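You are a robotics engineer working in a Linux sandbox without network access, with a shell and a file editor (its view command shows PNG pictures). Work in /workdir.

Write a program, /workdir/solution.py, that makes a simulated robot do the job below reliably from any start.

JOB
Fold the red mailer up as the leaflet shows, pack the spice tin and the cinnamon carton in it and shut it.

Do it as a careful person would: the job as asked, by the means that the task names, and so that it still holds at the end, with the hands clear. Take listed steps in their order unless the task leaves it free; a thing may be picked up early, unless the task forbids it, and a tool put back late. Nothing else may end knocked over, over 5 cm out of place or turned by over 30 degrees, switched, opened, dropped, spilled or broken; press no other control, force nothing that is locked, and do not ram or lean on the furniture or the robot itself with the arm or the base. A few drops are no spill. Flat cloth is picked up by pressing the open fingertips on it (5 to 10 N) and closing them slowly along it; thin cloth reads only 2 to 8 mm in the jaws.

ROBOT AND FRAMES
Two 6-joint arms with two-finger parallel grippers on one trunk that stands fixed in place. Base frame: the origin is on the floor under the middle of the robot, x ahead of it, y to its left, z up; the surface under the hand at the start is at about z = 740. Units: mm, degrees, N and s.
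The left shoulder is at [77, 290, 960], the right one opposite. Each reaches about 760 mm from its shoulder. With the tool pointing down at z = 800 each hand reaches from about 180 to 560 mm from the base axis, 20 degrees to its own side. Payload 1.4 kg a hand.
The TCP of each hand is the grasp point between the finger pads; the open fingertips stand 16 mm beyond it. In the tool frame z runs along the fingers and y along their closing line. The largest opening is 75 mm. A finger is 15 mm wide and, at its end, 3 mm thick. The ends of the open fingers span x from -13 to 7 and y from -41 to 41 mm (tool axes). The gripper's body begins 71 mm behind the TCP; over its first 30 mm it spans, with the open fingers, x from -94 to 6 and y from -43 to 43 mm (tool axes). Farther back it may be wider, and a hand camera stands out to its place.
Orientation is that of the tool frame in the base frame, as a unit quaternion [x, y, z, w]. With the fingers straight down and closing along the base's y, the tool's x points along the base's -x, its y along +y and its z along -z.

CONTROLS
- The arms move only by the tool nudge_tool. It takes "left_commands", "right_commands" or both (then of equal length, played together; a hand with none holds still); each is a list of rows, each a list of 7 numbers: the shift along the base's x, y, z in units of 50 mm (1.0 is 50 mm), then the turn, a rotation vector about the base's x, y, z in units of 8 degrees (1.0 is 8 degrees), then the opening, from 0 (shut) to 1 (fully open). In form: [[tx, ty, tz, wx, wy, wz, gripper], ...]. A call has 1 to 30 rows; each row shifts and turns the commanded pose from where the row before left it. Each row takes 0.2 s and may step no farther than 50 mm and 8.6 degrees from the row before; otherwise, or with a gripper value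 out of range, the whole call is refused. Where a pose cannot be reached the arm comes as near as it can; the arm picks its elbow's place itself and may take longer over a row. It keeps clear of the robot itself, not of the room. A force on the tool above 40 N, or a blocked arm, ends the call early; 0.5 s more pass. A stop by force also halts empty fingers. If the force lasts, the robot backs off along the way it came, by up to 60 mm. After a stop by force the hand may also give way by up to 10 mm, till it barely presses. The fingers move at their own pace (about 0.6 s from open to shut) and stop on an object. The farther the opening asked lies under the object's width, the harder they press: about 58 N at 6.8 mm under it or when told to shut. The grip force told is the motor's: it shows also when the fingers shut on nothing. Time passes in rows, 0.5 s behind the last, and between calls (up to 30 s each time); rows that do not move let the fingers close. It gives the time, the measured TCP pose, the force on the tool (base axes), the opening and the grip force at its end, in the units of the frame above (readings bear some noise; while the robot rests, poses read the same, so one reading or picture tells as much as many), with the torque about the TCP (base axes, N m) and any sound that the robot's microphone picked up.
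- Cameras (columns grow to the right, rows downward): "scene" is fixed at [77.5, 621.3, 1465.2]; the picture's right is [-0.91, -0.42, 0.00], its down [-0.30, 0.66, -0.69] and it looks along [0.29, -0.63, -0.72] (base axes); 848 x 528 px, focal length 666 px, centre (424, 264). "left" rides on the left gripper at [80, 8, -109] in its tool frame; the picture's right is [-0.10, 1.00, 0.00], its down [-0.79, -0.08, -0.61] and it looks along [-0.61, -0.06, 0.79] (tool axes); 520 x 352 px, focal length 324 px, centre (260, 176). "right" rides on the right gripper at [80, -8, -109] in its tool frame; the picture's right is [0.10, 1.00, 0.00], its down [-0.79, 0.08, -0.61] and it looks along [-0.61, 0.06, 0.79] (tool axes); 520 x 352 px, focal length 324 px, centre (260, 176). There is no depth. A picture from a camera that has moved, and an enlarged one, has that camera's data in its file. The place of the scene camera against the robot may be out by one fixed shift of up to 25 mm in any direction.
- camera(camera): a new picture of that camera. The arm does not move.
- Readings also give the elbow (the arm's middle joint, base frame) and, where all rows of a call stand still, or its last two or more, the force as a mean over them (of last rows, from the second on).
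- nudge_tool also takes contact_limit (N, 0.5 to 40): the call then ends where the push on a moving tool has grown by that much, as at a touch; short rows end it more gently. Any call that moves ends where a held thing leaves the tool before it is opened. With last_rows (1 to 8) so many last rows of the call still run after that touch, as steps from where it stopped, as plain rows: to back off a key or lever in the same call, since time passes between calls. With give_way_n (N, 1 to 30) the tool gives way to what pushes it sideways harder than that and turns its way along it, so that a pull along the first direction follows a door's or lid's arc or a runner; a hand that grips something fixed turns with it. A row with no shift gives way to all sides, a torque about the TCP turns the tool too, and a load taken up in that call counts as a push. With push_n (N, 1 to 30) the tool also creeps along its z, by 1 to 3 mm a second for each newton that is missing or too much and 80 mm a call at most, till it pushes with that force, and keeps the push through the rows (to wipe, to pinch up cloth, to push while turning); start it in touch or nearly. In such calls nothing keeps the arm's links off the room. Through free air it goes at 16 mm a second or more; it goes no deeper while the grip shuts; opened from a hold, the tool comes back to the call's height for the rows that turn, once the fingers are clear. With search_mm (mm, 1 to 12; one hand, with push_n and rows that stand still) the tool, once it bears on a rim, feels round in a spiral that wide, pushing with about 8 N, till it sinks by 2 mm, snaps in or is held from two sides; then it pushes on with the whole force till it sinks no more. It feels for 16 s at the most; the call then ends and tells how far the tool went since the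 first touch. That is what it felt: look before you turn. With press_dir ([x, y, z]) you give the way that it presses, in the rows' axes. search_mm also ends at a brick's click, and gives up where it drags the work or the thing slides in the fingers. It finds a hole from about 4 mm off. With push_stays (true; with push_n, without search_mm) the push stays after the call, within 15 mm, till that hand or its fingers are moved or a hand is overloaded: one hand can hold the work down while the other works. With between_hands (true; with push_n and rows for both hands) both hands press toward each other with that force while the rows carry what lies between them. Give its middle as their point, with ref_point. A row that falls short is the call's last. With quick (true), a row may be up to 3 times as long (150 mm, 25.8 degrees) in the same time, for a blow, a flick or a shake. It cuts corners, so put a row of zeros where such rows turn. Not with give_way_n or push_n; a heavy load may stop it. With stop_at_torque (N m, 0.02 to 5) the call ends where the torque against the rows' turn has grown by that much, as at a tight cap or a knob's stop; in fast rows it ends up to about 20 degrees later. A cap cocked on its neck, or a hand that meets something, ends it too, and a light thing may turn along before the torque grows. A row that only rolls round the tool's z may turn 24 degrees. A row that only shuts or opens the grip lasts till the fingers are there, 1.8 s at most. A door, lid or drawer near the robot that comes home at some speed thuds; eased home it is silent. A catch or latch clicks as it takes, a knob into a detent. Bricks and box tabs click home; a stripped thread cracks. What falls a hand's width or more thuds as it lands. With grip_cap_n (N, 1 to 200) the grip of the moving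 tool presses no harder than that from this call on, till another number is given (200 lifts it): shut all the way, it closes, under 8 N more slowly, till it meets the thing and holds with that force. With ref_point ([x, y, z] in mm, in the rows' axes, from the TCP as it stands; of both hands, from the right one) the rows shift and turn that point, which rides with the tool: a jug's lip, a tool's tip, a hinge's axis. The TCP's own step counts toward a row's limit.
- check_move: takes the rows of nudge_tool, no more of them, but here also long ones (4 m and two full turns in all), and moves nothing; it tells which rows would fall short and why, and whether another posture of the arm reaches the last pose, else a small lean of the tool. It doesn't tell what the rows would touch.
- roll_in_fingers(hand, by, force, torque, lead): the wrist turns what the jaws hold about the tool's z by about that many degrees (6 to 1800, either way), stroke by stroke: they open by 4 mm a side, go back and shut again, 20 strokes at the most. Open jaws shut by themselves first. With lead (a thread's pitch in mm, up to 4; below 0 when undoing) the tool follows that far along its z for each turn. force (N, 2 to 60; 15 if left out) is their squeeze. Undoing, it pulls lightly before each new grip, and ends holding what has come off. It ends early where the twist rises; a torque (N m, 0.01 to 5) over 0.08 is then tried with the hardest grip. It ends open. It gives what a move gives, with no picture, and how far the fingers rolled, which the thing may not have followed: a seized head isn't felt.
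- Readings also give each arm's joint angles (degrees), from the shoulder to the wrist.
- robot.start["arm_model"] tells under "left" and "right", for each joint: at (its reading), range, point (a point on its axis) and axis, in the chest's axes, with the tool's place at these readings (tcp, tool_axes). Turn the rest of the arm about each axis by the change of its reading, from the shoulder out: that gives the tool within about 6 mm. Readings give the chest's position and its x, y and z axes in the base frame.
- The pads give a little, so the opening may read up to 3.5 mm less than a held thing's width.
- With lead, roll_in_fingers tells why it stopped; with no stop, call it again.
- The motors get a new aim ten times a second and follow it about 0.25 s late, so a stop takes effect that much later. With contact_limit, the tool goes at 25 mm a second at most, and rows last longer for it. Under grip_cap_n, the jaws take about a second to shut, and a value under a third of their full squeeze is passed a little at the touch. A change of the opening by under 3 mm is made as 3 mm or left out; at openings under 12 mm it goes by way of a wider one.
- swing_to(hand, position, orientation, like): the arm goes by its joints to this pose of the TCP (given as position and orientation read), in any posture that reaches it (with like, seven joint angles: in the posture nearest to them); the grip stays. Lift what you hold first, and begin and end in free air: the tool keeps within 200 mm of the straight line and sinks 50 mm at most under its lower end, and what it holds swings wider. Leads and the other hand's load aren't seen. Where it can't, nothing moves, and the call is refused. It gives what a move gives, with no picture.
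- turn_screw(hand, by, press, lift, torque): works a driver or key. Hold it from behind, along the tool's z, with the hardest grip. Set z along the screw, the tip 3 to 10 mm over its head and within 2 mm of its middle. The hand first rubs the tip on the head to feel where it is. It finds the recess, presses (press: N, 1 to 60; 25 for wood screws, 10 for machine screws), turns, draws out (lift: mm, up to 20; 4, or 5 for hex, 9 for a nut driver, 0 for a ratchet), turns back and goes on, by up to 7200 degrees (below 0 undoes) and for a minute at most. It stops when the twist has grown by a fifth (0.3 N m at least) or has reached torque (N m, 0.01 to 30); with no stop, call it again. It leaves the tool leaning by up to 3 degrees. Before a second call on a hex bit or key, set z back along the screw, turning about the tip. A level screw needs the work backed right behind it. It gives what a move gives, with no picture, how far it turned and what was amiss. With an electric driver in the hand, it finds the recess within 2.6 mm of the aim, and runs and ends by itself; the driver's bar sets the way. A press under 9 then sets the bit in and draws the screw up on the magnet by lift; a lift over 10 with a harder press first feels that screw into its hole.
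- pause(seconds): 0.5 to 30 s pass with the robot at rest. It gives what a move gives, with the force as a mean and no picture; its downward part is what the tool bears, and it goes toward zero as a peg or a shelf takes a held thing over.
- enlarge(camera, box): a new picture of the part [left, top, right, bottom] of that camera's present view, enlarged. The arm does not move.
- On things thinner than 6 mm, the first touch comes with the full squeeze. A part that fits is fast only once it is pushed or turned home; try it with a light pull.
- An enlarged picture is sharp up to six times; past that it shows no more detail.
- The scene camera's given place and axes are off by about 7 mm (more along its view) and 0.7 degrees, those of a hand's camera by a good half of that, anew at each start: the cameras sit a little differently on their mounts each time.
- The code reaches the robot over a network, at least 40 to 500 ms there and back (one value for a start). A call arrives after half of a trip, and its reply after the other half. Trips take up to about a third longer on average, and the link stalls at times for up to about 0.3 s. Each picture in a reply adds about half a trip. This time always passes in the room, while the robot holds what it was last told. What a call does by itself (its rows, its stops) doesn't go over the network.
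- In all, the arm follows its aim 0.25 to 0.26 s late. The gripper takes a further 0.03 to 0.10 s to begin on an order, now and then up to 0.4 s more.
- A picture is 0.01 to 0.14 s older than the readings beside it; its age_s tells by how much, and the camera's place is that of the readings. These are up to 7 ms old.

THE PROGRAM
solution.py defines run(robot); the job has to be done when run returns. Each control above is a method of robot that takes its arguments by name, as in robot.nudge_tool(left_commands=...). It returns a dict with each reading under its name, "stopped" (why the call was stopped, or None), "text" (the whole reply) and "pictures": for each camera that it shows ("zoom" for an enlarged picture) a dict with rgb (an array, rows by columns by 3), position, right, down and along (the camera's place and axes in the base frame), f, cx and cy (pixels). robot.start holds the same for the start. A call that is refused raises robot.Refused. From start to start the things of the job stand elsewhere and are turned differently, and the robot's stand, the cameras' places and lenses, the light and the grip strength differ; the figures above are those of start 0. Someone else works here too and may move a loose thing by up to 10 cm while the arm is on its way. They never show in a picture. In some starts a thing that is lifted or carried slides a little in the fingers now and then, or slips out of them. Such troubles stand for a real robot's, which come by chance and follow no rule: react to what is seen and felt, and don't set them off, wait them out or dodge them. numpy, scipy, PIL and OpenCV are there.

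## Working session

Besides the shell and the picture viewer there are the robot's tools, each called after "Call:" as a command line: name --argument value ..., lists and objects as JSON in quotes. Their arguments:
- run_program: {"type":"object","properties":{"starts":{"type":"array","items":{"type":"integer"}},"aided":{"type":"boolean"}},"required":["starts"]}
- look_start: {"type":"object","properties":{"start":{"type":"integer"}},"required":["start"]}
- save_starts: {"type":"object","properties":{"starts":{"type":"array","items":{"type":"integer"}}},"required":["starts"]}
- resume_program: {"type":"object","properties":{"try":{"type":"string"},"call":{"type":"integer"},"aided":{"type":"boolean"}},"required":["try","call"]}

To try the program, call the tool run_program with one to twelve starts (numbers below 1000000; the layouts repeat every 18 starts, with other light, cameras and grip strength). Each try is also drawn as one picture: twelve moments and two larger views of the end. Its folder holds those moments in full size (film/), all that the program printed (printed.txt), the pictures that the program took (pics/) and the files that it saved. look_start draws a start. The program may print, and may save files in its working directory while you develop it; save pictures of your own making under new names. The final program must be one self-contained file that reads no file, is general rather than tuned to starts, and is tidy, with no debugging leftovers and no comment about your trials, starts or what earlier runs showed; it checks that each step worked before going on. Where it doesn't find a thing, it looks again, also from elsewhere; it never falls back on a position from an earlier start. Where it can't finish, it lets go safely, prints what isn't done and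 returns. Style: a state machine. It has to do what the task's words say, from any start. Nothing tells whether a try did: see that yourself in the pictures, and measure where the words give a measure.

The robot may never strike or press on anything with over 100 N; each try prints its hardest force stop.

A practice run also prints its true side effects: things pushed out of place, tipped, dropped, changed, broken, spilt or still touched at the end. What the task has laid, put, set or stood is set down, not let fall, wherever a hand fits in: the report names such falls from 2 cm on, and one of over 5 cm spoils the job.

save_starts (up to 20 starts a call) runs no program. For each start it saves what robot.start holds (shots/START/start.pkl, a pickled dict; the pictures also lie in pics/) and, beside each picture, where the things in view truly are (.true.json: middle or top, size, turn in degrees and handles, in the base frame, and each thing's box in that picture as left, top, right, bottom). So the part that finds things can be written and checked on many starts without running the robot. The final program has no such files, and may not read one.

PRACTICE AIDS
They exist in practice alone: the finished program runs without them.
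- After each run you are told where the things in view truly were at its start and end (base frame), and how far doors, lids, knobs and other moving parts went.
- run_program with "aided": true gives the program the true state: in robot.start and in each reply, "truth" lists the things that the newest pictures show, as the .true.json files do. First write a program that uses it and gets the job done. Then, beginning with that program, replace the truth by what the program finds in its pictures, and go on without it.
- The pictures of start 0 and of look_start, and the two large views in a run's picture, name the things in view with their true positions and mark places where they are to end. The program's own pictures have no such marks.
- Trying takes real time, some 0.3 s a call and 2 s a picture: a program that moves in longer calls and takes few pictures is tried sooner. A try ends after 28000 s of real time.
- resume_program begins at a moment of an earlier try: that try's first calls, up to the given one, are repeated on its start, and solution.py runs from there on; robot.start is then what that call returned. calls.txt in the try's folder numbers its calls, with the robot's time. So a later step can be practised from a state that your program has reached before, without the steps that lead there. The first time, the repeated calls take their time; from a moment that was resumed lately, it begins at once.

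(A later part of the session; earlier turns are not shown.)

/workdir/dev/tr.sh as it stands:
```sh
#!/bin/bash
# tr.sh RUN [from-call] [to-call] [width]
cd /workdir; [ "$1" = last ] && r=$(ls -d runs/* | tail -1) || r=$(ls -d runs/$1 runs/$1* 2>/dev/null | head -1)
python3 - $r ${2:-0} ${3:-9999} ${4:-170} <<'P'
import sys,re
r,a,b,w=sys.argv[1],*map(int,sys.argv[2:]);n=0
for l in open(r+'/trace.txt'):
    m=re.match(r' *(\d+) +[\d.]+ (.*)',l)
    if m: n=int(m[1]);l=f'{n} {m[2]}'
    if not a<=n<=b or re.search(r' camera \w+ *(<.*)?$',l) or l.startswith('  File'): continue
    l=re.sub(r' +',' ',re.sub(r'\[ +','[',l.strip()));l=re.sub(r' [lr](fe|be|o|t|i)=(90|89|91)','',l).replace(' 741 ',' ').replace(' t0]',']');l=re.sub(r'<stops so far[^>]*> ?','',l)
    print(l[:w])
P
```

```bash
cd /workdir; sed -n 1,380p src/e_job.py
```

```text
# ---------------------------------------------------------------- the job

STEPS = {
    "survey": "find the mailer",
    "clear_way": "clear the way to the bench",
    "lay_blank": "lay the blank within reach",
    "prise_wing": "prise the blank off the table",
    "raise_back": "raise the back wall",
    "centre": "bring the mailer to the bench",
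    "crease_back": "crease the back wall",
    "lean_back": "ease the lid back",
    "raise_front": "raise the front wall",
    "right_ears": "fold the right ears in",
    "left_ears": "fold the left ears in",
    "left_wall": "lock the left wall",
    "right_wall": "lock the right wall",
    "pack_tin": "pack the spice tin",
    "pack_carton": "pack the cinnamon carton",
    "pack_tight": "leave a gap for the tuck flap",
    "fold_tuck": "fold the tuck flap",
    "right_wing": "fold the lid's right wing",
    "left_wing": "fold the lid's left wing",
    "lower_lid": "lower the lid",
    "tuck_in": "tuck the flap in",
    "press_lid": "press the lid shut",
}
TRIES = 12


class Job(Hands):
    """The state machine. A state does one of the STEPS and checks it; it gives the next state where that is out of turn."""

    def __init__(self, robot):
        super().__init__(robot)
        self.state, self.visits = "survey", dict.fromkeys(STEPS, 0)
        self.worker, self.near_edge, self.far_edge = "left", None, None
        self.creased = self.snagged = False

    @property
    def bench(self):
        """Where the mailer is first drawn to, far enough out for its flat front wall to lie on the table."""
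        return vec(np.clip(self.near_edge + 130, 400, 415), 0, 0)

    # ------------------------------------------------------------ making room

    def survey(self):
        for view in self.overview():
            self.belief.sight_fingertips(view)
        self.belief.expect_place((380, 0, 0), 40, 10)
        self.find_mailer()
        xs = np.hstack([solid[0, :, 0] for solid in folded_slabs(self.belief.box, {})])
        self.near_edge, self.far_edge = xs.min(), xs.max()

    def blank_place(self):
        """Where the flat blank is to lie: moved no more than it has to be, and hardly beyond the edges of where it lay."""
        place = self.belief.place
        if handiness(place) > 0:
            return place
        options = [vec(x, place[1] + shift, place[2] * share) for x in np.arange(self.far_edge - 280, self.near_edge + 34, -15)
                   for shift in (0, -30, 30, -60, 60) for share in (1, 0.75, 0.5, 0.25, 0)]
        return easiest(sorted(options, key=lambda option: np.linalg.norm((option - place) * (1, 1.6, 2))), handiness, 7)

    def sweep(self):
        """The ground that the blank and the fingers pass over on the way to the bench: rectangles by pose, middle and half size."""
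        blank_place, body, flaps = self.blank_place(), ((-6, 0), (118, 150)), ((0, 0), (60, 233))
        lid, fingers = ((185, 0), (40, 123)), ((0, 0), (60, 258))
        stages = ((np.linspace(self.belief.place, blank_place, 4), (body, flaps, lid)),
                  (np.linspace(blank_place, self.bench, 5), (body, flaps)), ((self.bench, BENCH), (body, fingers)))
        return [(laid(stop), *part) for stops, parts in stages for stop in stops for part in parts]

    def parking(self, ware, hand, place, lean, sweep):
        """The nearest free place on the table where this hand can set a pack down and take it up again."""
        others = [seen for name, seen in self.last_seen.items() if name != ware.name]

        def ease(spot):
            u, v = apply(inv(self.belief.box), ware.solid(spot)[0])[:, :2].T
            free = min(ware.clearance(spot, sweep) - 35, abs(v).min() - 205, *[np.hypot(*(spot - other)[:2]) - 120 for other in others])
            return min(free, room(hand, laid(spot) @ grasp(lean)), room(hand, laid(spot, 45) @ grasp(lean))) if free > 0 else free

        spots = [vec(x, SIGN[hand] * y, heading)
                 for x in np.arange(max(self.near_edge + 60, 260), max(place[0], 520) + 1, 20)
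                 for y in np.arange(max(abs(place[1]), 400), 240, -20)
                 for heading in (place[2], place[2] - 30, place[2] + 30, place[2] - 60, place[2] + 60)]
        return easiest(sorted(spots, key=lambda spot: np.linalg.norm(spot - place)), ease)

    def clear_way(self):
        """Moves the tin and the carton aside where they lie in the way of the folding."""
        sweep = self.sweep()
        for ware in WARES:
            place, hand = self.find(ware)
            if ware.clearance(place, sweep) < 25:
                place, hand = self.fetch(ware)
                place, lean, _ = self.grip_for(hand, place)
                spot = self.parking(ware, hand, place, lean, sweep)
                self.take(hand, ware, laid(place) @ grasp(lean))
                self.carry(self.rig.path(hand).to(laid(spot, 16) @ grasp(lean), step=20))
                self.set_down(laid(spot) @ grasp(lean), 20)
                require(ware.clearance(self.find(ware)[0], sweep) > 10, f"the {ware.name} is still in the way")
            self.rig.run(self.stand_by(hand))

    def hover(self):
        self.rig.run(*[self.swing(hand, self.at(hand, tip_at((-10, 130, 150), self.unturned(hand) @ edge_hand(15)))) for hand in HANDS])

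    def drag(self, goal):
        """Both hands press on small flat panels, far apart, and drag the mailer. It trails, so they go a little farther."""
        rig, spots, paths = self.rig, {}, []
        for hand in HANDS:
            points = [(190, 112), (0, 131)] if SIGN[hand] * self.belief.place[2] > 0 and self.angle("back") < 5 else [(0, 131)]
            options = [standing(*point, self.unturned(hand) @ edge_hand(14, forward)) for point in points for forward in (0, 15, -12)]
            spots[hand] = easiest(options, lambda T: self.room(hand, T, raised(T, 70)))
        self.hover()
        rig.run(*[self.press(hand, spots[hand], 11) for hand in HANDS])
        for hand in HANDS:
            touch = raised(rig.row[hand][0], -rig.lag(hand)[2])
            shift = apply(laid(goal) @ inv(self.belief.box) @ touch, TIP) - apply(touch, TIP)
            paths.append(rig.path(hand).to(touch, push=down(7.5)))
            for share in np.linspace(0, 1, 22):
                paths[-1].to(pose(share * (shift + 14 * unit(shift))) @ touch, push=down(7.5) + 3.5 * unit(shift))
        rig.run(*[path.stay(0.6) for path in paths])
        rig.run(*[self.rise(hand, 90) for hand in HANDS])
        self.belief.expect_place(goal, 30, 10)

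    def lay_blank(self):
        if handiness(self.belief.place) > 0 or self.visits["lay_blank"] > 4:
            return None
        self.drag(self.blank_place())
        self.find_mailer()
        return "lay_blank"

    # ------------------------------------------------------------ the back wall

    def prise_wing(self):
        self.worker, tip_back, _ = wing_reach(self.belief.place)
        self.hover()
        self.prise(self.worker, self.worker + " wing", vec(190, 143.3, 0), Y, -X, tip_back, 40)

    def raise_back(self):
        """The lower open finger slides under the raised wing and swings the lid and the back wall up."""
        rig, hand, holder = self.rig, self.worker, OTHER[self.worker]
        fan = next((f for f in (0, 10, 20, 30, 40) if self.room(hand, tip_at((195, 100, 32), flat_hand(54, 0, f))) > 12), 48)

        def scoop(angle, v, z=0):
            rotation = rot(Y, -0.35 * angle) @ flat_hand(54, 0, fan * (1 - angle / 130))
            return tip_at((HALF_DEPTH + 133 * cos(angle), v, z + 133 * sin(angle)), rotation, finger(rotation, -Z))

        rig.run(self.go(hand, scoop(0, 156, 70), scoop(0, 156, 15), grip=OPEN),
                self.press(holder, standing(-25, 55, self.unturned(holder) @ edge_hand(28)), 14))
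        rig.run(self.go(hand, scoop(0, 154, 3), step=5).to(self.at(hand, scoop(0, 130, 3)), self.at(hand, scoop(0, 102, 6)), step=8))
        rig.run(self.go(hand, scoop(8, 96), scoop(18, 90), scoop(30, 85), step=12))
        rig.run(self.go(hand, *[scoop(angle, 85) for angle in (45, 60, 72, 84, 94)], step=30).stay(1.5))
        rig.run(self.go(hand, *[scoop(angle, 85) for angle in (76, 56, 36)], scoop(36, 170)))
        rig.run(self.rise(holder, 60), self.go(hand, tip_at((90, 190, 150), flat_hand(40, 20))))
        self.look_over(shift=12, back=(45, 0, 72), lid=(5, -8, 32), **{hand + " wing": (20, 0, 60)})
        return None if self.angle("back") > 28 else "prise_wing"

    def centre(self):
        """Draws the mailer to where both hands can work on it."""
        if self.is_at(self.bench, 14, 4) or (self.visits["centre"] > 2 and self.is_at(self.bench, 24, 7)):
            return "raise_front" if self.creased else None
        self.drag(self.bench)
        self.look_over(shift=30, back=(self.angle("back"), 24, 92))
        return "centre"

    def crease_back(self):
        """A fingertip bends the back wall far over the floor: the side walls only roll over its ears once it has lost its spring."""
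        if not self.is_at(self.bench, 25, 8):
            return "centre"
        rig, hand, holder = self.rig, self.worker, OTHER[self.worker]
        first = self.angle("back") - 18

        def behind(angle, v=58, radius=None, lean=54):
            radius = radius or np.interp(angle, (30, 70, 100, 135), (110, 125, 125, 90))
            return tip_at((HALF_DEPTH + radius * cos(angle), v, radius * sin(angle)), flat_hand(lean, np.interp(angle, (first, 135), (15, 0))))

        rig.run(self.go(hand, tip_at((50, 190, 140), flat_hand(30, 15)), behind(first, 175), grip=SHUT),
                self.press(holder, standing(-8, 188, edge_hand(38)), 22, grip=OPEN))
        path = rig.path(hand)
        for angle in np.linspace(first, 135, 7):
            newtons = np.interp(angle, (20, 60, 135), (1, 3.5, 6))
            path.to(self.at(hand, behind(angle)), step=24, push=self.towards(hand, newtons * vec(-sin(angle), 0, cos(angle)) - 1.5 * Y))
        path.to(self.at(hand, behind(133, 72, 50, 56)), step=10, push=down(5)).stay(0.4)
        self.braced(path.to(self.at(hand, behind(146, 72, 53, 56)), push=self.towards(hand, 21 * vec(-0.15, 0, -1))))
        rig.wait(6)
        way_out = [behind(angle, 78, 50, 62) for angle in (115, 92, 66)] + [behind(62, 185, 56, 62)]
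        self.braced(self.go(hand, behind(140, 72, 53, 56), push=down(6)).to(*[self.at(hand, T) for T in way_out], step=20))
        rig.run(self.rise(holder, 60), self.go(hand, tip_at((60, 210, 130), flat_hand(40, 15))))
        self.look_over(shift=12, back=(85, 0, 100), lid=(5, -8, 32), **{hand + " wing": (25, 0, 60)},
                       **{side + " back ear": (-8, -40, 8) for side in HANDS})
        return None if self.angle("back") > np.interp(self.visits["crease_back"], (1, 2, 5), (100, 85, 75)) else "crease_back"

    def lean_back(self):
        """Straightens the raised wing and eases the lid back, both out of the way of the work on the walls."""
        rig, hand, holder = self.rig, self.worker, OTHER[self.worker]
        self.take_wing(hand, self.press(holder, standing(-20, 188, edge_hand(38)), 14, grip=OPEN))
        leant = tip_at((122, 108, 118), edge_hand(55, 8))
        rig.run(self.go(hand, self.wing_hold(95, -10), step=15).stay(0.6).stay(0.6, grip=OPEN).to(self.at(hand, leant), step=20)
                .stay(0.4).to(self.at(hand, pose(-30 * X) @ leant), step=20))
        self.leave_wing(hand, pose(-30 * X) @ leant)
        rig.run(self.rise(holder, 60))
        self.look_over(back=(72, 56, 100), **{hand + " wing": (0, -24, 40)})
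        self.creased = True
        return None if self.angle(hand + " wing") < 14 or self.visits["lean_back"] > 2 else "lean_back"

    # ------------------------------------------------------------ the front wall, the ears and the side walls

    def scoop_front(self, hand, holder):
        """One open finger slides under the prised front wall and swings it up, while the other hand pins the floor."""
        self.rig.run(self.press(holder, standing(-15, 58, edge_hand(40)), 24))
        self.prise(hand, "front", vec(-124, 60, 0), -X, Y, 20, 28)
        rotation = easiest([edge_hand(25, forward) for forward in (42, 36, 30)],
                           lambda R: self.room(hand, tip_at((-134, 58, 5), R, finger(R, -X))))

        def behind(angle, radius):
            return tip_at((-HALF_DEPTH - radius * cos(angle), 58, radius * sin(angle)), rotation, finger(rotation, -X))

        path = self.go(hand, raised(behind(4, 74), 50), raised(behind(4, 74), 10)).to(self.at(hand, behind(4, 72)), step=5)
        path.to(self.at(hand, behind(5, 56)), step=8)
        for angle in (18, 35, 52, 70, 84, 96):
            path.to(self.at(hand, behind(angle, np.interp(angle, (18, 60), (53, 48)))), step=6,
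                    push=self.towards(hand, min(4 + angle / 9, 9) * vec(sin(angle), 0, cos(angle))))
        self.braced(path.stay(1.6))
        self.braced(self.go(hand, behind(70, 50), behind(45, 52), front_hold(70, 28), grip=66, step=12))
        self.rig.run(self.rise(holder, 90))

    def raise_front(self):
        rig, hand, other = self.rig, "left", "right"
        if self.angle("front") < 40:
            if not self.is_at(self.bench, 28, 9):
                return "centre"
            self.scoop_front(hand, other)
            self.belief.expect_angle("front", 70, 5)
        else:
            rig.run(self.go(hand, self.lookout(hand), raised(front_hold(self.angle("front")), 70), grip=66))
        rig.run(self.go(hand, front_hold(self.angle("front")), push=down(4)).stay(1.0, grip=SHUT))
        require(self.has_card(hand), "the front wall is not in the jaws")
        rig.run(self.go(hand, front_hold(92), front_hold(104), push=down(5)),
                self.go(other, backed(raised(front_hold(86), 70), 60), self.lookout(other)))
        rig.wait(3)
        self.belief.expect_place(BENCH, 8, 3)
        self.belief.expect_angle("front", 86, 0.5)
        rig.run(self.go(hand, front_hold(86), push=down(3), step=10).to(self.at(hand, front_hold(86)), push=down(18)))
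        self.holder = hand
        self.inspect([other], 8, back=(72, 56, 96))

    def fold_ears(self, hand):
        """A fingertip bends both ears of one side well past square."""
        rig = self.rig
        self.hold_front(OTHER[hand])
        for wall, end in (("front", -1), ("back", 1)):
            def behind(angle, radius=43, gap=4):
                sway = np.interp(angle, (20, 60, 100, 130), (4, 1, 2, 10)) if wall == "back" else 0
                height = np.interp(angle, (10, 60), (17, 32)) if wall == "back" else 31
                swing = np.interp(angle, (10, 120), (10, 42) if wall == "back" else (0, 18))
                hinge, radius = vec(end * HALF_DEPTH + sway, 95, height), radius - 5 * (angle > 110)
                return tip_at(hinge + radius * vec(-end * sin(angle), cos(angle), 0) + gap * vec(end * cos(angle), sin(angle), 0),
                              flat_hand(57, swing))

            start = behind(0, 40, 36 if wall == "front" else 50)
            path = self.go(hand, pose((0, 60, 30)) @ start, grip=SHUT).to(self.at(hand, start), step=30)
            for angle in (10, 35, 60, 80, 100, 122, 145):
                path.to(self.at(hand, behind(angle)), step=14, push=self.towards(hand, -3 * vec(end * cos(angle), sin(angle), 0)))
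            rig.run(path)
            rig.wait(SETTING_TIME)
            blocked = np.linalg.norm(rig.lag(hand)) > 18
            rig.run(self.go(hand, behind(115), behind(85), behind(65, 44, 20), tip_at((end * 10, 185, 50), flat_hand(57, 10))))
            require(not blocked, f"the {hand} {wall} ear does not give")
        ears = [f"{hand} {wall} ear" for wall in ("front", "back")]
        rig.run(self.go(hand, self.lookout(hand)))
        self.inspect([hand], back=(72, 56, 96), **dict.fromkeys(ears, (88, 0, 100)))
        return None if min(map(self.angle, ears)) > 50 else hand + "_ears"

    def right_ears(self):
        return self.fold_ears("right")

    def left_ears(self):
        return self.fold_ears("left")

    def prop_back(self, hand):
        """Pushes the back wall upright."""
        def behind(u, v=85):
            return tip_at((u, v, 34), flat_hand(67, 2))

        self.rig.run(self.go(hand, raised(behind(60, 205), 50), behind(104, 170), behind(104), grip=SHUT)
                     .to(self.at(hand, behind(62)), step=12, push=self.towards(hand, -6 * X)).stay(1.0)
                     .to(self.at(hand, behind(95)), self.at(hand, behind(90, 185)), self.at(hand, raised(behind(30, 205), 40))))
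        self.belief.expect_angle("back", 85, 3)

    def lift_flap(self, hand):
        """The other hand tips the mailer, so that a finger gets under the flat side flap and can swing it up."""
        rig, holder = self.rig, OTHER[hand]
        held = rig.row[holder][0]
        tilted = about(self.at(holder, pose((0, HALF_WIDTH, 0)))[:3, 3], SIGN[hand] * self.belief.box[:3, 0], 10) @ held
        rig.run(rig.path(holder).to(held, push=down(3)).to(tilted, turn=3, push=down(3)),
                self.go(hand, astride(246, 110, 45), astride(246, 30, 45), grip=SHUT).to(self.at(hand, astride(244, 12, 45)), step=10))
        rig.run(self.go(hand, astride(203, 12, 48), step=12))
        rig.run(rig.path(holder).to(held, turn=3, push=down(3)).to(held, push=down(18)))
        path = rig.path(hand)
        for angle, opening in ((15, 0), (30, 0), (45, 0), (62, 58), (78, 58), (92, 58)):
            path.to(self.at(hand, astride(HALF_WIDTH + 105 * cos(angle), 105 * sin(angle), 50, opening)), step=12, grip=opening,
                    push=self.towards(hand, 2.5 * vec(0, -sin(angle), cos(angle))))
        rig.run(path)

    def catch_flap(self, hand):
        """Takes a side flap that stands curled between the open jaws and pushes its outer wall upright."""
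        path = self.go(hand, astride(175, 150, 55, OPEN), astride(170, 94, 55, OPEN), grip=OPEN)
        path.to(self.at(hand, astride(95, 94, 55, OPEN)), step=15)
        self.rig.run(path.to(self.at(hand, astride(60, 101, 55, OPEN)), step=8, push=self.towards(hand, -3 * Y)))

    def roll_wall(self, hand, curl):
        """One finger rolls the flap over the ears while the other keeps the outer wall upright, and levers its tabs home."""
        rig = self.rig

        def jaws(*where):
            return self.at(hand, astride(*where))

        path = rig.path(hand)
        for roll, lean, opening, newtons in ((22, 56, 58, 4), (45, 56, 59, 5), (68, 46, 59, 5), (90, 32, 57, 4), (106, 25, 53, 4),
                                             (122, 17, 46, 4), (137, 9, 38, 3), (152, 2, 29, 2), (163, 2, 20, 0), (172, 5, 13, 0)):
            v, z = vec(95, 66) + 44 * vec(-sin(roll), cos(roll)) + 4 * vec(cos(roll), sin(roll))
            if curl < 60 or roll > 60:
                push = -newtons * (roll > curl - 15) * vec(0, cos(min(roll, 90)), sin(min(roll, 90)))
                path.to(jaws(v, z, lean, opening), step=6, turn=4, grip=opening, push=self.towards(hand, push))
            if roll in (45, 90, 122, 152):
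                rig.run(path)
                path = rig.path(hand)
        rig.run(path.to(jaws(90, 25, 7, 9), turn=3, grip=SHUT).stay(1.2))
        if rig.width(hand) > 13:
            rig.run(rig.path(hand).to(jaws(90, 27, 13, 9), turn=3).stay(0.8))
        rig.run(rig.path(hand).to(jaws(91, 26, 0, 9), turn=3, push=down(12)), grip_cap_n=32)
        for lean in (-7, -14, -20):
            rig.run(rig.path(hand).to(jaws(91, 26, lean, 9 - 0.4 * lean), turn=3, push=down(12)).stay(0.4))
        rig.run(rig.path(hand).to(jaws(91, 28, -20, 17), grip=36).stay(0.6).to(jaws(79, 30, 0, 36), turn=4)
                .to(jaws(78, 110, 0, 36), step=30), grip_cap_n=200)

    def seat_wall(self, hand):
        """Presses on the top of a side wall, to push its tabs right into their slots."""
        self.rig.run(self.press(hand, tip_at((8, 94, HEIGHT + CARD), edge_hand(-1, 14)), 20).stay(0.6))
        self.rig.run(self.rise(hand, 60))

    def wall_stands(self, hand):
        """Looks along a side wall, which springs outward unless its tabs hold it."""
        creases = [f"{hand} {name}" for name in ("outer", "top", "inner")]
        self.rig.run(self.go(hand, tip_at((-50, 125, 150), flat_hand(0, 0, 10)), grip=OPEN))
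        view = self.rig.look(hand)
        for crease in 2 * creases:
            self.belief.scan_angle([view], crease, np.arange(0, 93, 4.0))
        if self.angle(hand + " outer") < 72:
            return False
        for crease in creases + [hand + " front ear", hand + " back ear"]:
            self.belief.expect_angle(crease, 90, 0.3)
        return True

    def lock_wall(self, hand):
        self.hold_front(OTHER[hand])
        clicks, tries = self.rig.clicks, self.visits[self.state]
        if hand == "left" or tries > 1:
            self.prop_back(hand)
        if tries == 1 or not self.wall_stands(hand):
            curl = self.angle(hand + " top") + self.angle(hand + " inner")
            if curl < 60:
                self.lift_flap(hand)
            else:
                self.catch_flap(hand)
            self.roll_wall(hand, curl)
            for crease in ("outer", "top", "inner"):
                self.belief.expect_angle(f"{hand} {crease}", 90 if self.rig.clicks > clicks else 50, 5)
            if not self.wall_stands(hand):
                return self.state
        self.seat_wall(hand)
        return None if self.rig.clicks > clicks or tries > 3 else self.state

    def left_wall(self):
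        return self.lock_wall("left")

    def right_wall(self):
        if self.lock_wall("right"):
            return "right_wall"
        self.release_front()
```

```bash
cd /workdir; sed -n 381,700p src/e_job.py; cat dev/harness.py
```

```text
        self.belief.expect_angle("front", 90, 1)
        self.belief.expect_angle("back", 89, 1)
        self.look_over()
        return None

    def square_up(self):
        """Draws the open box back to the bench by its front wall, where it has been pushed away."""
        if not self.is_at(BENCH, 24, 6):
            self.rig.run(*[self.swing(hand, self.at(hand, self.lookout(hand)), grip=OPEN) for hand in HANDS])
            self.hold_front(nearer_hand(self.belief.place), 90)
            self.release_front()
            self.look_over(shift=12)

    # ------------------------------------------------------------ packing

    def extent(self, ware, place):
        """The least and the greatest u and v that a pack takes up in the mailer."""
        corners = apply(inv(self.belief.box), ware.solid(place)[0])[:, :2]
        return corners.min(0), corners.max(0)

    def put_in(self, hand, ware, place):
        """Takes a pack, from the table or from a wrong place in the mailer, and sets it down on the floor.

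        The tin goes to the middle. The carton goes behind it, and is let go before the front finger wedges the tin forward.
        """
        rig, other = self.rig, OTHER[hand]
        depth, gap = (3, 0) if ware is TIN else (42, 10)

        def holding(u, z, v=4):
            return self.at(hand, pose((u, v, z), rot(Y, -clear_of_lid(u)) @ rot(Z, -90)) @ grasp(lean))

        if self.is_inside(place):
            lean, (u, _, heading) = 14, self.in_mailer(place)
            flat = laid((*place[:2], self.belief.place[2] + heading - 180 * (hand == "left")), CARD + 2) @ grasp(lean)
            rig.run(rig.path(hand).to(holding(0, 105, 30), grip=ware.width + 14))
            self.take(hand, ware, about(flat[:3, 3], self.belief.box[:3, 1], -clear_of_lid(u)) @ flat, ware.width + 14)
        else:
            place, lean, _ = self.grip_for(hand, place)
            rig.run(self.swing(other, self.at(other, self.lookout(other)), grip=OPEN))
            self.inspect([other], 8)
            rig.run(self.go(other, pose(60 * Y) @ self.lookout(other)))
            self.take(hand, ware, laid(place) @ grasp(lean))
            self.carry(self.swing(hand, holding(-20, 24, 250), step=25))
            self.carry(rig.path(hand).to(holding(-10, 92, 190), holding(0, 92), step=30))
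        self.carry(rig.path(hand).to(holding(0.8 * depth, 50), holding(depth, 22 + gap), step=10))
        self.set_down(holding(depth, CARD + gap + max(rig.lag(hand)[2], 0) + ware.width / 2 * sin(clear_of_lid(depth))), 5)
        self.set_in.add(ware.name)
        rig.run(rig.path(hand).to(holding(0, 110, 30), self.at(hand, self.lookout(hand))))

    def slide(self, hand, start, shift, newtons):
        """Shut fingertips come down at a point in the mailer and move level from there, pressing down with this force."""
        def tip(u, v, z):
            return self.at(hand, tip_at((u, SIGN[hand] * v, z), edge_hand(14, clear_of_lid(u))))

        rig, end = self.rig, start + (*shift, 0)
        rig.run(rig.path(hand).to(tip(0, SIGN[hand] * 30, 120), tip(*start[:2], 45), grip=SHUT).to(tip(*start), step=8, push=down(newtons))
                .to(tip(*end), step=4, push=down(newtons) + self.belief.box[:3, :2] @ unit(shift) * (0.5 + 0.7 * newtons)).stay(0.4))
        rig.run(rig.path(hand).to(tip(*end[:2], 45), step=12).to(tip(0, SIGN[hand] * 30, 120), self.at(hand, self.lookout(hand))))

    def pack(self, ware, front, back):
        """Sets a pack in, then moves it until it lies between front and back and leaves room for the lid's wings."""
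        self.square_up()
        place, hand = self.fetch(ware)
        (least, most), (u, v, heading) = self.extent(ware, place), self.in_mailer(place)
        graspable = u > -8 and abs(heading - 90) < 35
        if not self.is_inside(place) or (graspable and ware.name not in self.set_in):
            self.put_in(hand, ware, place)
            return self.state
        shift = np.maximum((front, -74) - least, 0) - np.maximum(most - (back, 74), 0)
        if (abs(shift) < (3.5, 6)).all() or self.visits[self.state] > 5:
            return None
        if shift[0] < 0 and abs(shift[1]) < 6 and most[0] < 36:
            self.slide(hand, vec(most[0] + 13, v, 12), (shift[0] - 13, 0), 0)
        else:
            self.slide(hand, vec(u, v, CARD + Ware.THICK), shift + 3 * unit(shift), 4)
        return self.state

    def pack_tin(self):
        return self.pack(TIN, -62, 2)

    def pack_carton(self):
        return self.pack(CARTON, 2, 62)

    def pack_tight(self):
        return self.pack(TIN, -43, 30)

    # ------------------------------------------------------------ the lid

    def turning_over(self):
        return tip_at((10, 225, 165), flat_hand(25))

    def fold_tuck(self):
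        """One hand pinches the upright lid while a fingertip of the other bends the tuck flap over."""
        rig, hand, holder = self.rig, "right", "left"
        hold, crease = tip_at((HALF_DEPTH, 58, 132), overhand(60)), vec(HALF_DEPTH, 25, HEIGHT + LID + CARD / 2)

        def jaws(tip, opening, forward=0):
            rotation = edge_hand(55, forward)
            return tip_at(tip, rotation, finger(rotation, -X, opening))

        def given():
            return rig.tool(holder) @ inv(self.at(holder, hold))

        self.square_up()
        self.look_at_lid(lid=(0, -20, 20))
        rig.run(self.go(holder, self.turning_over(), backed(hold, 105), grip=50), self.go(hand, jaws(crease + (35, 130, 46), 0), grip=SHUT))
        rig.run(self.go(holder, hold, step=25).stay(1.0, grip=SHUT))
        require(self.has_card(holder), "the lid is not in the jaws")
        rig.run(self.go(hand, jaws(crease + (35, 0, 46), 0), jaws(crease + (12, 0, 46), 0, 5), step=20))
        angle, newtons = 0, 5
        for _ in range(18):
            goal = min(angle + 20, 102)
            tip = crease + np.interp(goal, (20, 70), (45, 37)) * upright_by(goal) + 3 * upright_by(goal - 90)
            opening = max(HALF_DEPTH + 8 - tip[0], 0)
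            T = self.at(hand, jaws(tip, opening, np.interp(goal, (20, 70), (5, -12))))
            self.braced(rig.path(hand).to(given() @ T, step=8, grip=opening, push=self.towards(hand, newtons * upright_by(goal + 90))))
            u, _, z = apply(inv(given() @ self.belief.box) @ rig.tool(hand), finger(T[:3, :3], -X, rig.width(hand))) - crease
            angle, before = (np.degrees(np.arctan2(-u, z)) + 90) % 360 - 86, angle
            newtons = np.clip(newtons + (14 - (angle - before)) / 8, 3, 11)
            if angle > 92 or not 20 < np.hypot(u, z) < 62:
                break
        free = jaws(crease + (-30, 0, 60), opening, -5)
        self.braced(rig.path(hand).to(given() @ self.at(hand, free), step=12).to(self.at(hand, backed(free, 110))))
        rig.run(rig.path(holder).stay(0.6, grip=50).to(*[self.at(holder, T) for T in (backed(hold, 105), self.turning_over())]))
        self.look_at_lid(tuck=(50, 0, 100), lid=(0, -20, 20))
        return None if self.angle("tuck") > 30 else "fold_tuck"

    def fold_wing(self, hand):
        """One finger carries the wing round to the lid's front while the other stays behind the lid."""
        rig = self.rig

        def jaws(u, v, opening):
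            rotation = overhand(55)
            return tip_at((u, v, 116), rotation, finger(rotation, -X, opening))

        self.square_up()
        rig.run(*[self.go(side, self.lookout(side), grip=OPEN) for side in HANDS])
        self.hold_front(OTHER[hand], 90)
        self.inspect([hand], 5, lid=(0, -12, 12))
        start = jaws(HALF_DEPTH + 30, 125, 0)
        path = self.go(hand, self.turning_over(), backed(start, 70), start, grip=SHUT)
        for angle in (0, 25, 50, 75, 100, 125, 145, 160):
            radius = np.interp(angle, (25, 60, 100, 140), (38, 35, 35, 42))
            u, v = vec(HALF_DEPTH, 87) + radius * vec(-sin(angle), cos(angle)) + 4 * vec(cos(angle), sin(angle))
            u, opening = (u, HALF_DEPTH + np.interp(angle, (0, 50, 100, 145), (8, 18, 18, 8)) - u) if angle < 160 else (48, 14)
            path.to(self.at(hand, jaws(u, v, opening)), step=10, grip=opening,
                    push=self.towards(hand, -4 * sin(min(angle * 2, 90)) * (angle < 140) * vec(cos(angle), sin(angle), 0)))
            if angle in (25, 75, 125, 160):
                rig.run(path, grip_cap_n=25)
                path = rig.path(hand)
        rig.wait(SETTING_TIME)
        free = jaws(HALF_DEPTH + 6 - OPEN, 50, OPEN)
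        rig.run(self.go(hand, free, grip=OPEN, step=9).to(*[self.at(hand, T) for T in (backed(free, 120), self.turning_over())]), grip_cap_n=200)
        self.release_front()
        self.look_at_lid(lid=(0, -20, 20), **{hand + " wing": (96, 0, 120)})
        return None if self.angle(hand + " wing") > 80 else hand + "_wing"

    def right_wing(self):
        return self.fold_wing("right")

    def left_wing(self):
        return self.fold_wing("left")

    def lower_lid(self):
        """The fold between lid and tuck flap goes deep into the open jaws, which bear down on it and bend the lid over."""
        rig, hand, first = self.rig, "left", self.angle("lid")

        def cradle(lid, gap=1, back=0):
            rotation = edge_hand(35, lid)
            return tip_at(on_lid(lid, LID + CARD / 2, 55, CARD / 2 + gap), rotation, finger(rotation, X) * Y + (6, 0, back - 71))

        if first < 10:
            self.square_up()
        rig.run(self.go(hand, raised(cradle(first, 11, 125), 10), cradle(first, 11, 125), grip=OPEN))
        rig.run(self.go(hand, cradle(first, 11, 20), step=15).to(self.at(hand, cradle(first, 3)), step=8, push=down(3)))
        for lid, newtons in ((first, 12), (12, 12), (24, 10), (36, 7), (48, 5)):
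            rig.run(self.go(hand, cradle(max(lid, first)), step=8, turn=4, push=down(newtons)))
        rig.run(self.go(hand, cradle(44), push=down(2)).to(self.at(hand, cradle(26, 6, 5)), turn=4).to(self.at(hand, cradle(26, 8, 125)), step=25))
        self.look_at_lid(lid=(22, -8, 64), tuck=(54, 28, 100))
        return None if self.angle("lid") > 10 else "lower_lid"

    def lid_press(self, lid, forward=-8, opening=OPEN):
        """The pose in which the rear one of the open fingers lies on the lid."""
        rotation = edge_hand(35, forward)
        return tip_at(on_lid(lid, 82, -5), rotation, finger(rotation, X, opening) + 4 * X)

    def bear_on_lid(self, hand):
        """Presses the lid right down, and holds it there while its crease sets."""
        rig = self.rig
        rig.run(self.go(hand, self.lid_press(86), step=2.5, push=down(5)).to(self.at(hand, self.lid_press(90)), step=0.8, push=down(12)))
        rig.wait(SETTING_TIME)
        rig.run(self.go(hand, self.lid_press(84), self.lid_press(76), step=3).to(self.at(hand, raised(self.lid_press(70), 60))))

    def straddle(self, lid, tuck):
        """The pose that has one fingertip on the lid and one on the tuck flap, both as far from the fold, and its opening."""
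        radius = np.interp(tuck, (85, 115), (39, 33))
        opening = 2 * radius * cos(tuck / 2) + CARD * sin(tuck / 2)
        tip = on_lid(lid, LID, -8, 0) + radius * upright_by(lid + tuck) + CARD / 2 * upright_by(lid + tuck - 90)
        rotations = [edge_hand(35, np.clip(lid + tuck / 2 - 95, least, 42)) for least in (-15, -8, -1, 6)]
        poses = [tip_at(tip, rotation, finger(rotation, -X, opening) + 4 * X) for rotation in rotations]
        return easiest(poses, lambda T: self.room("left", raised(T, 50)), 5), min(opening, OPEN)

    def tuck_in(self):
        """The jaws straddle the fold and squeeze the tuck flap inward, then bring the lid down; a finger backs the box."""
        rig, hand, holder = self.rig, "left", "right"
        backing = [tip_at(point, flat_hand(67)) for point in ((60, 205, 102), (95, 150, 42), (80, 2, 42))]
        rig.run(self.go(holder, self.lookout(holder), *backing, grip=SHUT).to(self.at(holder, pose(-18 * X) @ backing[-1]), step=5),
                self.go(hand, LID_VIEW, grip=OPEN))
        self.inspect([hand], 12, lid=(self.angle("lid"), -8, 64), tuck=(self.angle("tuck"), 28, 100))
        first, rest, backstop = self.angle("lid"), self.angle("tuck"), rig.tool(holder)[:3, 3]

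        def given():
            return pose((rig.tool(holder)[:3, 3] - backstop) * X)

        def follow(lid, tuck, extra):
            T, opening = self.straddle(lid, tuck)
            inward = -min((tuck - rest) / 9, 6.5) * self.towards(hand, upright_by(lid + 5))
            self.braced(rig.path(hand).to(given() @ self.at(hand, T), step=6, turn=4, grip=opening, push=inward + extra))

        def lid_under_finger():
            tool = inv(given() @ self.belief.box) @ rig.tool(hand)
            u, _, z = apply(tool, finger(tool[:3, :3], X, rig.width(hand)) + 4 * X) - on_lid(0, 0, 0)
            return np.degrees(np.arctan2(-u, z))

        start, opening = self.straddle(first, rest)
        rig.run(self.go(hand, raised(start, 50), grip=min(opening + 12, OPEN)).to(self.at(hand, raised(start, 8)), step=12))
        extra, newtons = np.zeros(3), 1
        for stage in np.maximum([(0, 0), (32, 62), (38, 72), (40, 84), (41, 96), (42, 107), (44, 117)], (first, rest)):
            extra = 0.6 * extra
            for _ in range(4):
                follow(*stage, extra)
                if np.linalg.norm(rig.lag(hand)) < 3.5:
                    break
                extra = np.clip(extra + 0.2 * rig.lag(hand), -4, 4)
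        for lid in np.maximum((52, 60, 68), first):
            for _ in range(5):
                follow(lid, 117, extra + down(newtons))
                short = lid - lid_under_finger()
                newtons = np.clip(newtons + short / 3, 0, 11)
                if short < 3:
                    break
        self.belief.expect_place(self.belief.place + given()[:3, 3], 5, 2)
        path = rig.path(hand)
        for lid, forward, opening in ((71, 24, 46), (74, 14, 60), (77, 2, OPEN)):
            path.to(self.at(hand, self.lid_press(lid, forward, opening)), step=5, turn=4, grip=opening, push=down(5))
        self.braced(path)
        self.bear_on_lid(hand)
        rig.run(self.go(holder, *backing[::-1]))
        self.look_at_lid(lid=(88, 20, 92), tuck=(90, 48, 120))
        return None if self.angle("lid") > 62 else "tuck_in"

    def press_lid(self):
        """Presses the lid down again for as long as it does not stay shut."""
        hand, first = nearer_hand(self.belief.place), self.angle("lid")
        if first >= 85.5 and self.visits["press_lid"] > 1:
            return None
        self.rig.run(self.go(hand, *[raised(self.lid_press(min(first, 84)), height) for height in (50, 8)], grip=OPEN))
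        self.bear_on_lid(hand)
        self.look_at_lid(lid=(90, 20, 92))
        return "press_lid" if self.angle("lid") > 62 else "tuck_in"

    # ------------------------------------------------------------ the machine

    def clear_hands(self):
        try:
            self.put_back()
        except Snag as snag:
            print("Could not put the pack back:", snag)
        for hand in sorted(HANDS, key=lambda side: side == self.holder):
            self.let_go(hand)
        self.holder = self.load = None

    def recover(self):
        """Takes the hands away and measures anew where the mailer is and how far its loose panels are folded."""
        done = list(STEPS).index
        stage, loose = done(self.state), {}
        if done("prise_wing") <= stage <= done("lean_back"):
            loose.update({"back": (0, 100), "lid": (-8, 32), self.worker + " wing": (-24, 60)})
        if done("raise_front") <= stage <= done("left_wall"):
            loose.update({"front": (0, 96), "back": (12, 96)})
        if self.state in ("left_wall", "right_wall"):
            loose.update({self.state.replace("_wall", " " + name): (0, 92) for name in ("outer", "top", "inner")})
        if done("fold_tuck") <= stage:
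            loose.update({"lid": (-20, 92), "tuck": (0, 120)})
        self.clear_hands()
        self.find_mailer(**{crease: (self.angle(crease), *span) for crease, span in loose.items()})
        if self.angle("back") < 28:
            return "clear_way" if stage else "survey"
        if self.state == "tuck_in" and self.angle("lid") > 62:
            return "press_lid"
        return "centre" if self.state == "raise_back" else self.state

    def step(self):
        """Runs the present state, or first recovers from a snag in it, and gives the next; None when the job is done."""
        later = iter(list(STEPS)[list(STEPS).index(self.state) + 1:])
        try:
            following = self.recover() if self.snagged else getattr(self, self.state)() or next(later, None)
            self.snagged = False
            return following
        except (Snag, self.rig.robot.Refused) as snag:
            print(f"Could not {STEPS[self.state]}: {snag}")
            self.snagged = True
            return self.state

    def work(self):
        try:
            while self.state:
                self.visits[self.state] += 1
                require(self.visits[self.state] <= TRIES, f"too many tries to {STEPS[self.state]}")
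                self.state = self.step()
            print("The mailer is folded, packed and shut.")
        except (Snag, self.rig.robot.Refused) as snag:
            self.clear_hands()
            print(f"Stopped: {snag}. Not done:", ", ".join(list(STEPS.values())[list(STEPS).index(self.state):]))


def run(robot):
    Job(robot).work()
import pickle,base64,zlib,traceback
np.set_printoptions(precision=1,suppress=True,linewidth=200)
class Dev:
    """wraps the robot: counts calls, keeps truth, writes trace"""
    def __init__(s,robot):
        s.robot=robot;s.start=robot.start;s.Refused=robot.Refused;s.n=0;s.truth={};s.t=open('trace.txt','w');s.snaps={};s.job=None;s.note(robot.start);s.pics=[]
    def note(s,r):
        for t in r.get('truth',[]): s.truth[t['name'].replace('red mailer ','')]=t
    def angles(s):
        if 'red mailer' not in s.truth: return ''
        ab=lambda n:''.join(w[0] for w in n.split()).upper() if ' ' in n else n
        m=s.truth['red mailer']
        return f"[{m['centre'][0]:.0f} {m['centre'][1]:.0f} {m['centre'][2]:.0f} {m['yaw']+90:.0f} t{m['tilt']}] "+s.changed()
    def changed(s):
        ab=lambda n:''.join(w[0] for w in n.split()).upper() if ' ' in n else n
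        out=[];old=s.__dict__.setdefault('shown',{})
        for n,t in sorted(s.truth.items()):
            if 'now' in t and abs(t['now']-old.get(n,0))>1.4: out.append(f"{ab(n)}={t['now']:.0f}");old[n]=t['now']
            if n in('spice tin','cinnamon carton'):
                c=np.r_[t['centre'],t['yaw'],t['tilt']]
                if abs(c-old.get(n,0)).max()>1.5:
                    m=s.truth['red mailer'];q=(c[:3]-(*m['centre'][:2],740))@rot(Z,m['yaw']+90);old[n]=c
                    out.append(f"{n.split()[1]}{c.astype(int)}"+(f"in{q.round().astype(int)}" if abs(q[:2]).max()<120 else ''))
        return ' '.join(out)
    def log(s,t):
        p=s.__dict__.pop('pending',None)
        if p:
            g=s.job.rig;Bi=inv(g.belief.box)
            for h in HANDS: p=p.replace('{LAG'+h+'}','lag%s'%np.round(g.lag(h)@Bi[:3,:3].T).astype(int))
            s.t.write(p+'\n')
        if t and '{LAG' in t: s.pending=t
        elif t: s.t.write(t+'\n')
        s.t.flush()
    def __getattr__(s,name):
        def f(**kw):
            s.log('');r=getattr(s.robot,name)(**kw);s.n+=1;s.note(r);g=s.job.rig;old=g.reading;g.reading={**old,**r};t=f"{s.n:3d} {r.get('time_s',0):5.1f} {caller() if name=='nudge_tool' else name} "
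            Bi=inv(g.belief.box)
            for h in HANDS:
                if h+'_commands' in kw: t+=f"{h[0]}:{np.round(apply(Bi@g.tool(h),TIP)).astype(int)} {'{LAG'+h+'}'} F{np.round(r[h+'_wrist_force']@Bi[:3,:3].T).astype(int)} w{r[h+'_gripper_width']:.0f} "+(f"T{np.round(100*np.array(r[h+'_ft_torque'])@Bi[:3,:3].T).astype(int)} " if caller()=='settle' else '')
            if 'camera' in kw: t+=kw['camera']+' '
            for k,v in r.items():
                if (v is not None) and not(k.startswith(('left_','right_','chest','left joints','right joints')) or k in('time_s','text','pictures','truth','arm_model','taken')): t+=f"<{k}:{str(v)[:75]}> "
            for w in('click','thud','crack','sound','hear'):
                if w in r.get('text','') and w not in t: i=r['text'].index(w);t+=f"<TEXT {r['text'][max(0,i-30):i+40]!r}> "
            s.log(t+(s.angles() if 'camera' not in kw else ''));g.reading=old
            return r
        return f
    def snap(s,state):
        j=s.job;g=j.rig
        d=dict(job={k:v for k,v in j.__dict__.items() if k not in('rig','step','load')},belief=g.belief.__dict__,aim=g.aim,row=g.row,sense=g.sense,clicks=g.clicks,reading={k:v for k,v in g.reading.items() if k not in('pictures','truth','text')},truth=s.truth,n=s.n,state=state)
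        s.snaps[s.n]=pickle.dumps(d);pickle.dump(s.snaps,open('snaps.pkl','wb'));s.log(f'--- {state} @{s.n}')
import sys
def caller():
    f=sys._getframe(2)
    while f.f_code.co_name in('call','send','run','braced','try_run','carry'): f=f.f_back
    return f.f_code.co_name
_fit=Belief.fit
def fit_dbg(self,view,guess=None):
    DEV.log('')
    r=_fit(self,view,guess);im=np.ascontiguousarray(view.rgb[...,::-1].astype(np.uint8))
    for sl in folded_slabs(self.box,self.angles): cv2.polylines(im,[np.round((np.clip(view.pixel(sl[1]),-2000,2000)-.5)*8).astype(np.int32)],1,(0,255,255),1,cv2.LINE_AA,3)
    cv2.imwrite(f'fit_{DEV.n:03d}_{view.camera}.jpg',im)
    DEV.log(f"    fit {r[0]:.2f}/{r[1]} {self.place} "+' '.join(f"{''.join(w[0] for w in n.split())}={a:.0f}" for n,a in self.angles.items() if abs(a)>1.5))
    return r
Belief.fit=fit_dbg
def shot(cam='scene',P=(0,0,40),half=170):
    g=DEV.job.rig
    if cam!='scene': return DEV.camera(camera=cam)
    v=View.__new__(View);v.__dict__.update(DEV.job.scene_view);P=apply(g.belief.box,P);u=v.pixel(P);w=half*v.f/((P-v.pose[:3,3])@v.pose[:3,2])
    DEV.enlarge(camera='scene',box=[int(x) for x in(max(0,u[0]-w*1.6),max(0,u[1]-w),min(848,u[0]+w*1.6),min(528,u[1]+w))])
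class Halt(Exception): pass
_sight=Ware.sight
def sight_dbg(self,view,inside=False):
    r=_sight(self,view,inside);DEV.log('');t=DEV.truth.get(self.name)
    DEV.log(f"    sight {self.name[:5]} {view.camera} {r[0]} mis {r[1]:.1f}"+(f" err {r[0][:2]-t['centre'][:2]}" if t and r[0] is not None else ''))
    return r
Ware.sight=sight_dbg
_print=print
def print(*a): DEV.log('!!! '+' '.join(map(str,a)));_print(f'@{DEV.n}',*[str(x)[:150] for x in a])
def run(robot):
    global DEV
    DEV=Dev(robot)
    if RESUME:
        d=pickle.loads(zlib.decompress(base64.b64decode(RESUME)));job=Job.__new__(Job)
        job.__dict__.update(snagged=False,holder=None,load=None,last_seen={},set_in=set(),visits=dict.fromkeys(STEPS,0),near_edge=d['job'].get('table_edge',200),far_edge=600,creased=True);d['job'].pop('bench',None);job.__dict__.update(d['job']);job.visits={**dict.fromkeys(STEPS,0),**job.visits}
        g=job.rig=Rig.__new__(Rig);g.robot=DEV;g.reading=d['reading'];g.aim,g.row,g.sense=d['aim'],d['row'],d['sense'];g.clicks=d.get('clicks',0);g.belief=Belief.__new__(Belief);g.belief.__dict__.update(d['belief'])
        DEV.truth=d['truth'];DEV.n=d['n'];job.state=BEGIN or d['state'];job.visits[job.state]=max(job.visits[job.state]-1,0)
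    else:
        job=Job(DEV);v=job.rig.view('scene');v.rgb=v.smooth=v.card=None;job.scene_view=v.__dict__
    DEV.job=job
    step=job.step
    def traced():
        DEV.snap(job.state)
        if job.state in STOP or job.visits[job.state]>MAXV+2*job.state.startswith(('pack','prise','centre')): raise Halt
        return step()
    job.step=traced
    try: job.work()
    except Halt: pass
    except Exception: DEV.log(traceback.format_exc());_print(traceback.format_exc().strip().splitlines()[-1][:160], "in", [f.name for f in traceback.extract_tb(sys.exc_info()[2])][3:])
    DEV.log('--- end');again={k:v for k,v in job.visits.items() if v>1+(k in('pack_tin','pack_carton','centre','pack_tight','lay_blank','crease_back','press_lid'))+(k=='pack_tin')}
    if again: _print('again',again)
MAXV=6
```

```bash
cd /workdir; dev/tr.sh 083_start71 0 80 150 | head -90; ls runs/083_start71 | head -50
```

```text
--- survey @0
1 overview l:[340 140 244] lag[-2 0 0] F[1 -2 -1] w75 r:[336 -137 244] lag[2 -3 0] F[-5 -4 -4] w75 [381 -160 -4] carton[441 -566 750 -82 0] tin[325 22
4 overview l:[-41 140 244] lag[-1 0 0] F[0 0 0] w75 r:[-43 -137 244] lag[1 -3 0] F[-2 -2 -2] w75 [381 -160 -4]
fit 0.08/8 [392.1 -175.9 9.3]
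fit 1.00/207 [384.9 -162.4 4.8]
fit 0.89/232 [378.1 -158.4 -2.1]
--- clear_way @7
8 overview l:[-68 486 245] lag[1 0 -1] F[3 0 2] w75 r:[-45 -174 245] lag[1 0 -1] F[1 0 -1] w75 [381 -160 -4]
sight cinna left None mis inf
sight cinna right [446.4 -562.7 100.1] mis 1.6 err [5.4 3.3]
sight cinna scene [451.9 -567.4 -75.8] mis 12.6 err [10.9 -1.4]
12 close_look r:[68 -331 101] lag[-1 1 -1] F[1 0 1] w75 [381 -160 -4]
sight cinna right [443.2 -568.5 99.2] mis 0.5 err [2.2 -2.5]
14 clear_way r:[-28 -115 173] lag[2 1 1] F[0 -1 -1] w75 [381 -160 -4]
15 overview l:[-69 487 245] lag[1 0 -1] F[3 0 0] w75 r:[-44 -173 244] lag[0 0 -1] F[3 1 1] w75 [381 -160 -4]
sight spice left [333.6 255.4 84.3] mis 23.0 err [8.6 27.4]
sight spice right None mis inf
sight spice scene [284.3 207.8 69.7] mis 26.4 err [-40.7 -20.2]
19 close_look l:[-68 342 101] lag[4 -4 -1] F[-2 4 1] w75 <left hand out of reach, approached as far as the arm can:row 13 (row 13: joint 6 at its end 
sight spice left [324.8 248.5 105.2] mis 2.0 err [-0.2 20.5]
21 close_look l:[-91 475 101] lag[1 0 0] F[0 -1 -1] w75 [381 -160 -4]
sight spice left [318.2 244. 107.3] mis 4.3 err [-6.8 16. ]
23 close_look l:[-62 483 100] lag[1 0 1] F[-4 -2 0] w75 [381 -160 -4]
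sight spice left [319. 252.2 107. ] mis 4.5 err [-6. 24.2]
25 close_look l:[-132 467 103] lag[-3 -2 -2] F[3 1 0] w75 [381 -160 -4]
sight spice left [314.6 233.6 109.9] mis 4.4 err [-10.4 5.6]
27 take l:[-79 391 10] lag[2 -1 1] F[0 0 2] w75 [381 -160 -4] tin[269 248 750 -59 0]
28 take l:[-79 391 9] lag[2 -2 2] F[1 0 1] w0 [381 -160 -4] tin[256 242 750 -71 0]
29 take l:[-78 391 33] lag[0 -2 0] F[-1 0 -1] w0 [381 -160 -4]
!!! Could not clear the way to the bench: the spice tin is not in the jaws
--- clear_way @29
30 let_go l:[-77 392 35] lag[-1 -1 -1] F[2 0 -1] w14 [381 -160 -4]
31 let_go l:[-84 409 190] lag[-1 -2 1] F[0 0 -3] w14 [381 -160 -4]
32 let_go r:[-44 -173 247] lag[0 0 -1] F[-1 0 -1] w75 [381 -160 -4]
33 overview l:[-52 300 243] lag[1 -3 1] F[-6 3 -5] w75 r:[-42 19 246] lag[1 -2 -2] F[-3 -1 -1] w75 [381 -160 -4]
fit 0.14/16 [348.7 -180.6 -13. ]
fit 0.08/15 [353.8 -168.2 -13.3]
fit 0.09/22 [354.8 -169.4 -13.1]
37 overview l:[-100 308 243] lag[-1 -2 1] F[4 -2 3] w75 r:[-91 5 245] lag[1 -1 -1] F[2 1 1] w75 [381 -160 -4]
fit 0.37/62 [307.3 -123.4 -17.8]
fit 0.09/18 [315.2 -125.5 -17.7]
fit 0.05/12 [316.1 -124.6 -17.8]
41 overview l:[-64 421 244] lag[0 -3 0] F[2 -1 1] w75 r:[-47 -104 243] lag[1 -1 1] F[3 1 2] w75 [381 -160 -4]
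fit 0.13/25 [322.2 -172.9 -12.9]
fit 0.16/34 [346.7 -179.5 -10.1]
fit 0.02/3 [347.6 -179.8 -10.1]
!!! Could not clear the way to the bench: the mailer is nowhere to be seen
--- clear_way @44
45 let_go l:[-64 422 244] lag[1 -1 0] F[2 -1 1] w75 [381 -160 -4]
46 let_go r:[-47 -104 241] lag[1 0 1] F[2 1 1] w75 [381 -160 -4]
47 overview l:[-50 297 244] lag[-1 0 0] F[-2 2 -2] w75 r:[-40 16 244] lag[-1 1 0] F[2 1 1] w75 [381 -160 -4]
fit 0.16/18 [344.5 -164.9 -13.9]
fit 0.07/15 [352. -161.8 -13.2]
fit 0.10/24 [355.9 -160.3 -13.6]
51 overview l:[-100 306 244] lag[-1 0 0] F[4 -1 1] w75 r:[-91 3 244] lag[1 1 0] F[4 3 3] w75 [381 -160 -4]
fit 0.36/64 [307.4 -123.7 -18. ]
fit 0.09/17 [315.9 -125.8 -17.8]
fit 0.05/12 [317.6 -124.8 -17.8]
55 overview l:[-63 418 245] lag[-1 0 0] F[0 -1 -1] w75 r:[-46 -105 243] lag[0 0 1] F[-1 1 0] w75 [381 -160 -4]
fit 0.16/28 [317.9 -204.1 -13.8]
fit 0.03/6 [331. -209.4 -12.6]
fit 0.01/1 [331.9 -209.2 -12.6]
!!! Could not clear the way to the bench: the mailer is nowhere to be seen
--- clear_way @58
59 let_go l:[-64 418 245] lag[0 0 0] F[1 -1 0] w75 [381 -160 -4]
60 let_go r:[-46 -106 242] lag[0 0 1] F[2 1 2] w75 [381 -160 -4]
61 overview l:[-49 297 245] lag[-2 -1 -1] F[-5 3 -3] w75 r:[-40 16 243] lag[-1 1 1] F[0 0 0] w75 [381 -160 -4]
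fit 0.18/20 [404. -141.6 9.4]
fit 0.09/19 [402.9 -148.2 9.6]
fit 0.09/24 [397.9 -152.6 10. ]
65 overview l:[-100 305 245] lag[-1 0 -1] F[4 -2 2] w75 r:[-91 4 243] lag[0 0 1] F[4 2 2] w75 [381 -160 -4]
fit 0.35/64 [308.6 -123.5 -18. ]
fit 0.08/15 [316.6 -125.5 -17.9]
fit 0.06/14 [318.1 -124.5 -18. ]
69 overview l:[-64 417 244] lag[0 1 0] F[1 -1 -1] w75 r:[-47 -105 243] lag[1 0 1] F[5 1 2] w75 [381 -160 -4]
fit 0.13/24 [316.8 -202.5 -14.2]
fit 0.02/4 [330.6 -207.3 -12.8]
fit 0.01/2 [332.6 -207.2 -12.7]
!!! Could not clear the way to the bench: the mailer is nowhere to be seen
--- clear_way @72
73 let_go l:[-64 417 244] lag[0 0 0] F[1 -1 1] w75 [381 -160 -4]
74 let_go r:[-47 -106 243] lag[0 0 0] F[2 1 1] w75 [381 -160 -4]
75 overview l:[-51 298 244] lag[0 -1 0] F[-4 2 -2] w75 r:[-40 16 244] lag[-1 1 0] F[-5 -3 -3] w75 [381 -160 -4]
fit 0.23/23 [309.1 -114.9 -15.6]
fit 0.06/10 [309.3 -115.9 -15.6]
fit 0.01/2 [309. -115.8 -15.6]
79 overview l:[-100 307 244] lag[-1 -1 0] F[2 -1 1] w75 r:[-91 4 244] lag[0 0 0] F[4 2 3] w75 [381 -160 -4]
calls.txt
film
film.png
fit_007_left.jpg
fit_007_right.jpg
fit_007_scene.jpg
fit_036_left.jpg
fit_036_right.jpg
fit_036_scene.jpg
fit_040_left.jpg
fit_040_right.jpg
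fit_040_scene.jpg
fit_044_left.jpg
fit_044_right.jpg
fit_044_scene.jpg
fit_050_left.jpg
fit_050_right.jpg
fit_050_scene.jpg
fit_054_left.jpg
fit_054_right.jpg
fit_054_scene.jpg
fit_058_left.jpg
fit_058_right.jpg
fit_058_scene.jpg
fit_064_left.jpg
fit_064_right.jpg
fit_064_scene.jpg
fit_068_left.jpg
fit_068_right.jpg
fit_068_scene.jpg
fit_072_left.jpg
fit_072_right.jpg
fit_072_scene.jpg
fit_078_left.jpg
fit_078_right.jpg
fit_078_scene.jpg
fit_082_left.jpg
fit_082_right.jpg
fit_082_scene.jpg
fit_086_left.jpg
fit_086_right.jpg
fit_086_scene.jpg
fit_092_left.jpg
fit_092_right.jpg
fit_092_scene.jpg
fit_096_left.jpg
fit_096_right.jpg
fit_096_scene.jpg
fit_100_left.jpg
fit_100_right.jpg
```

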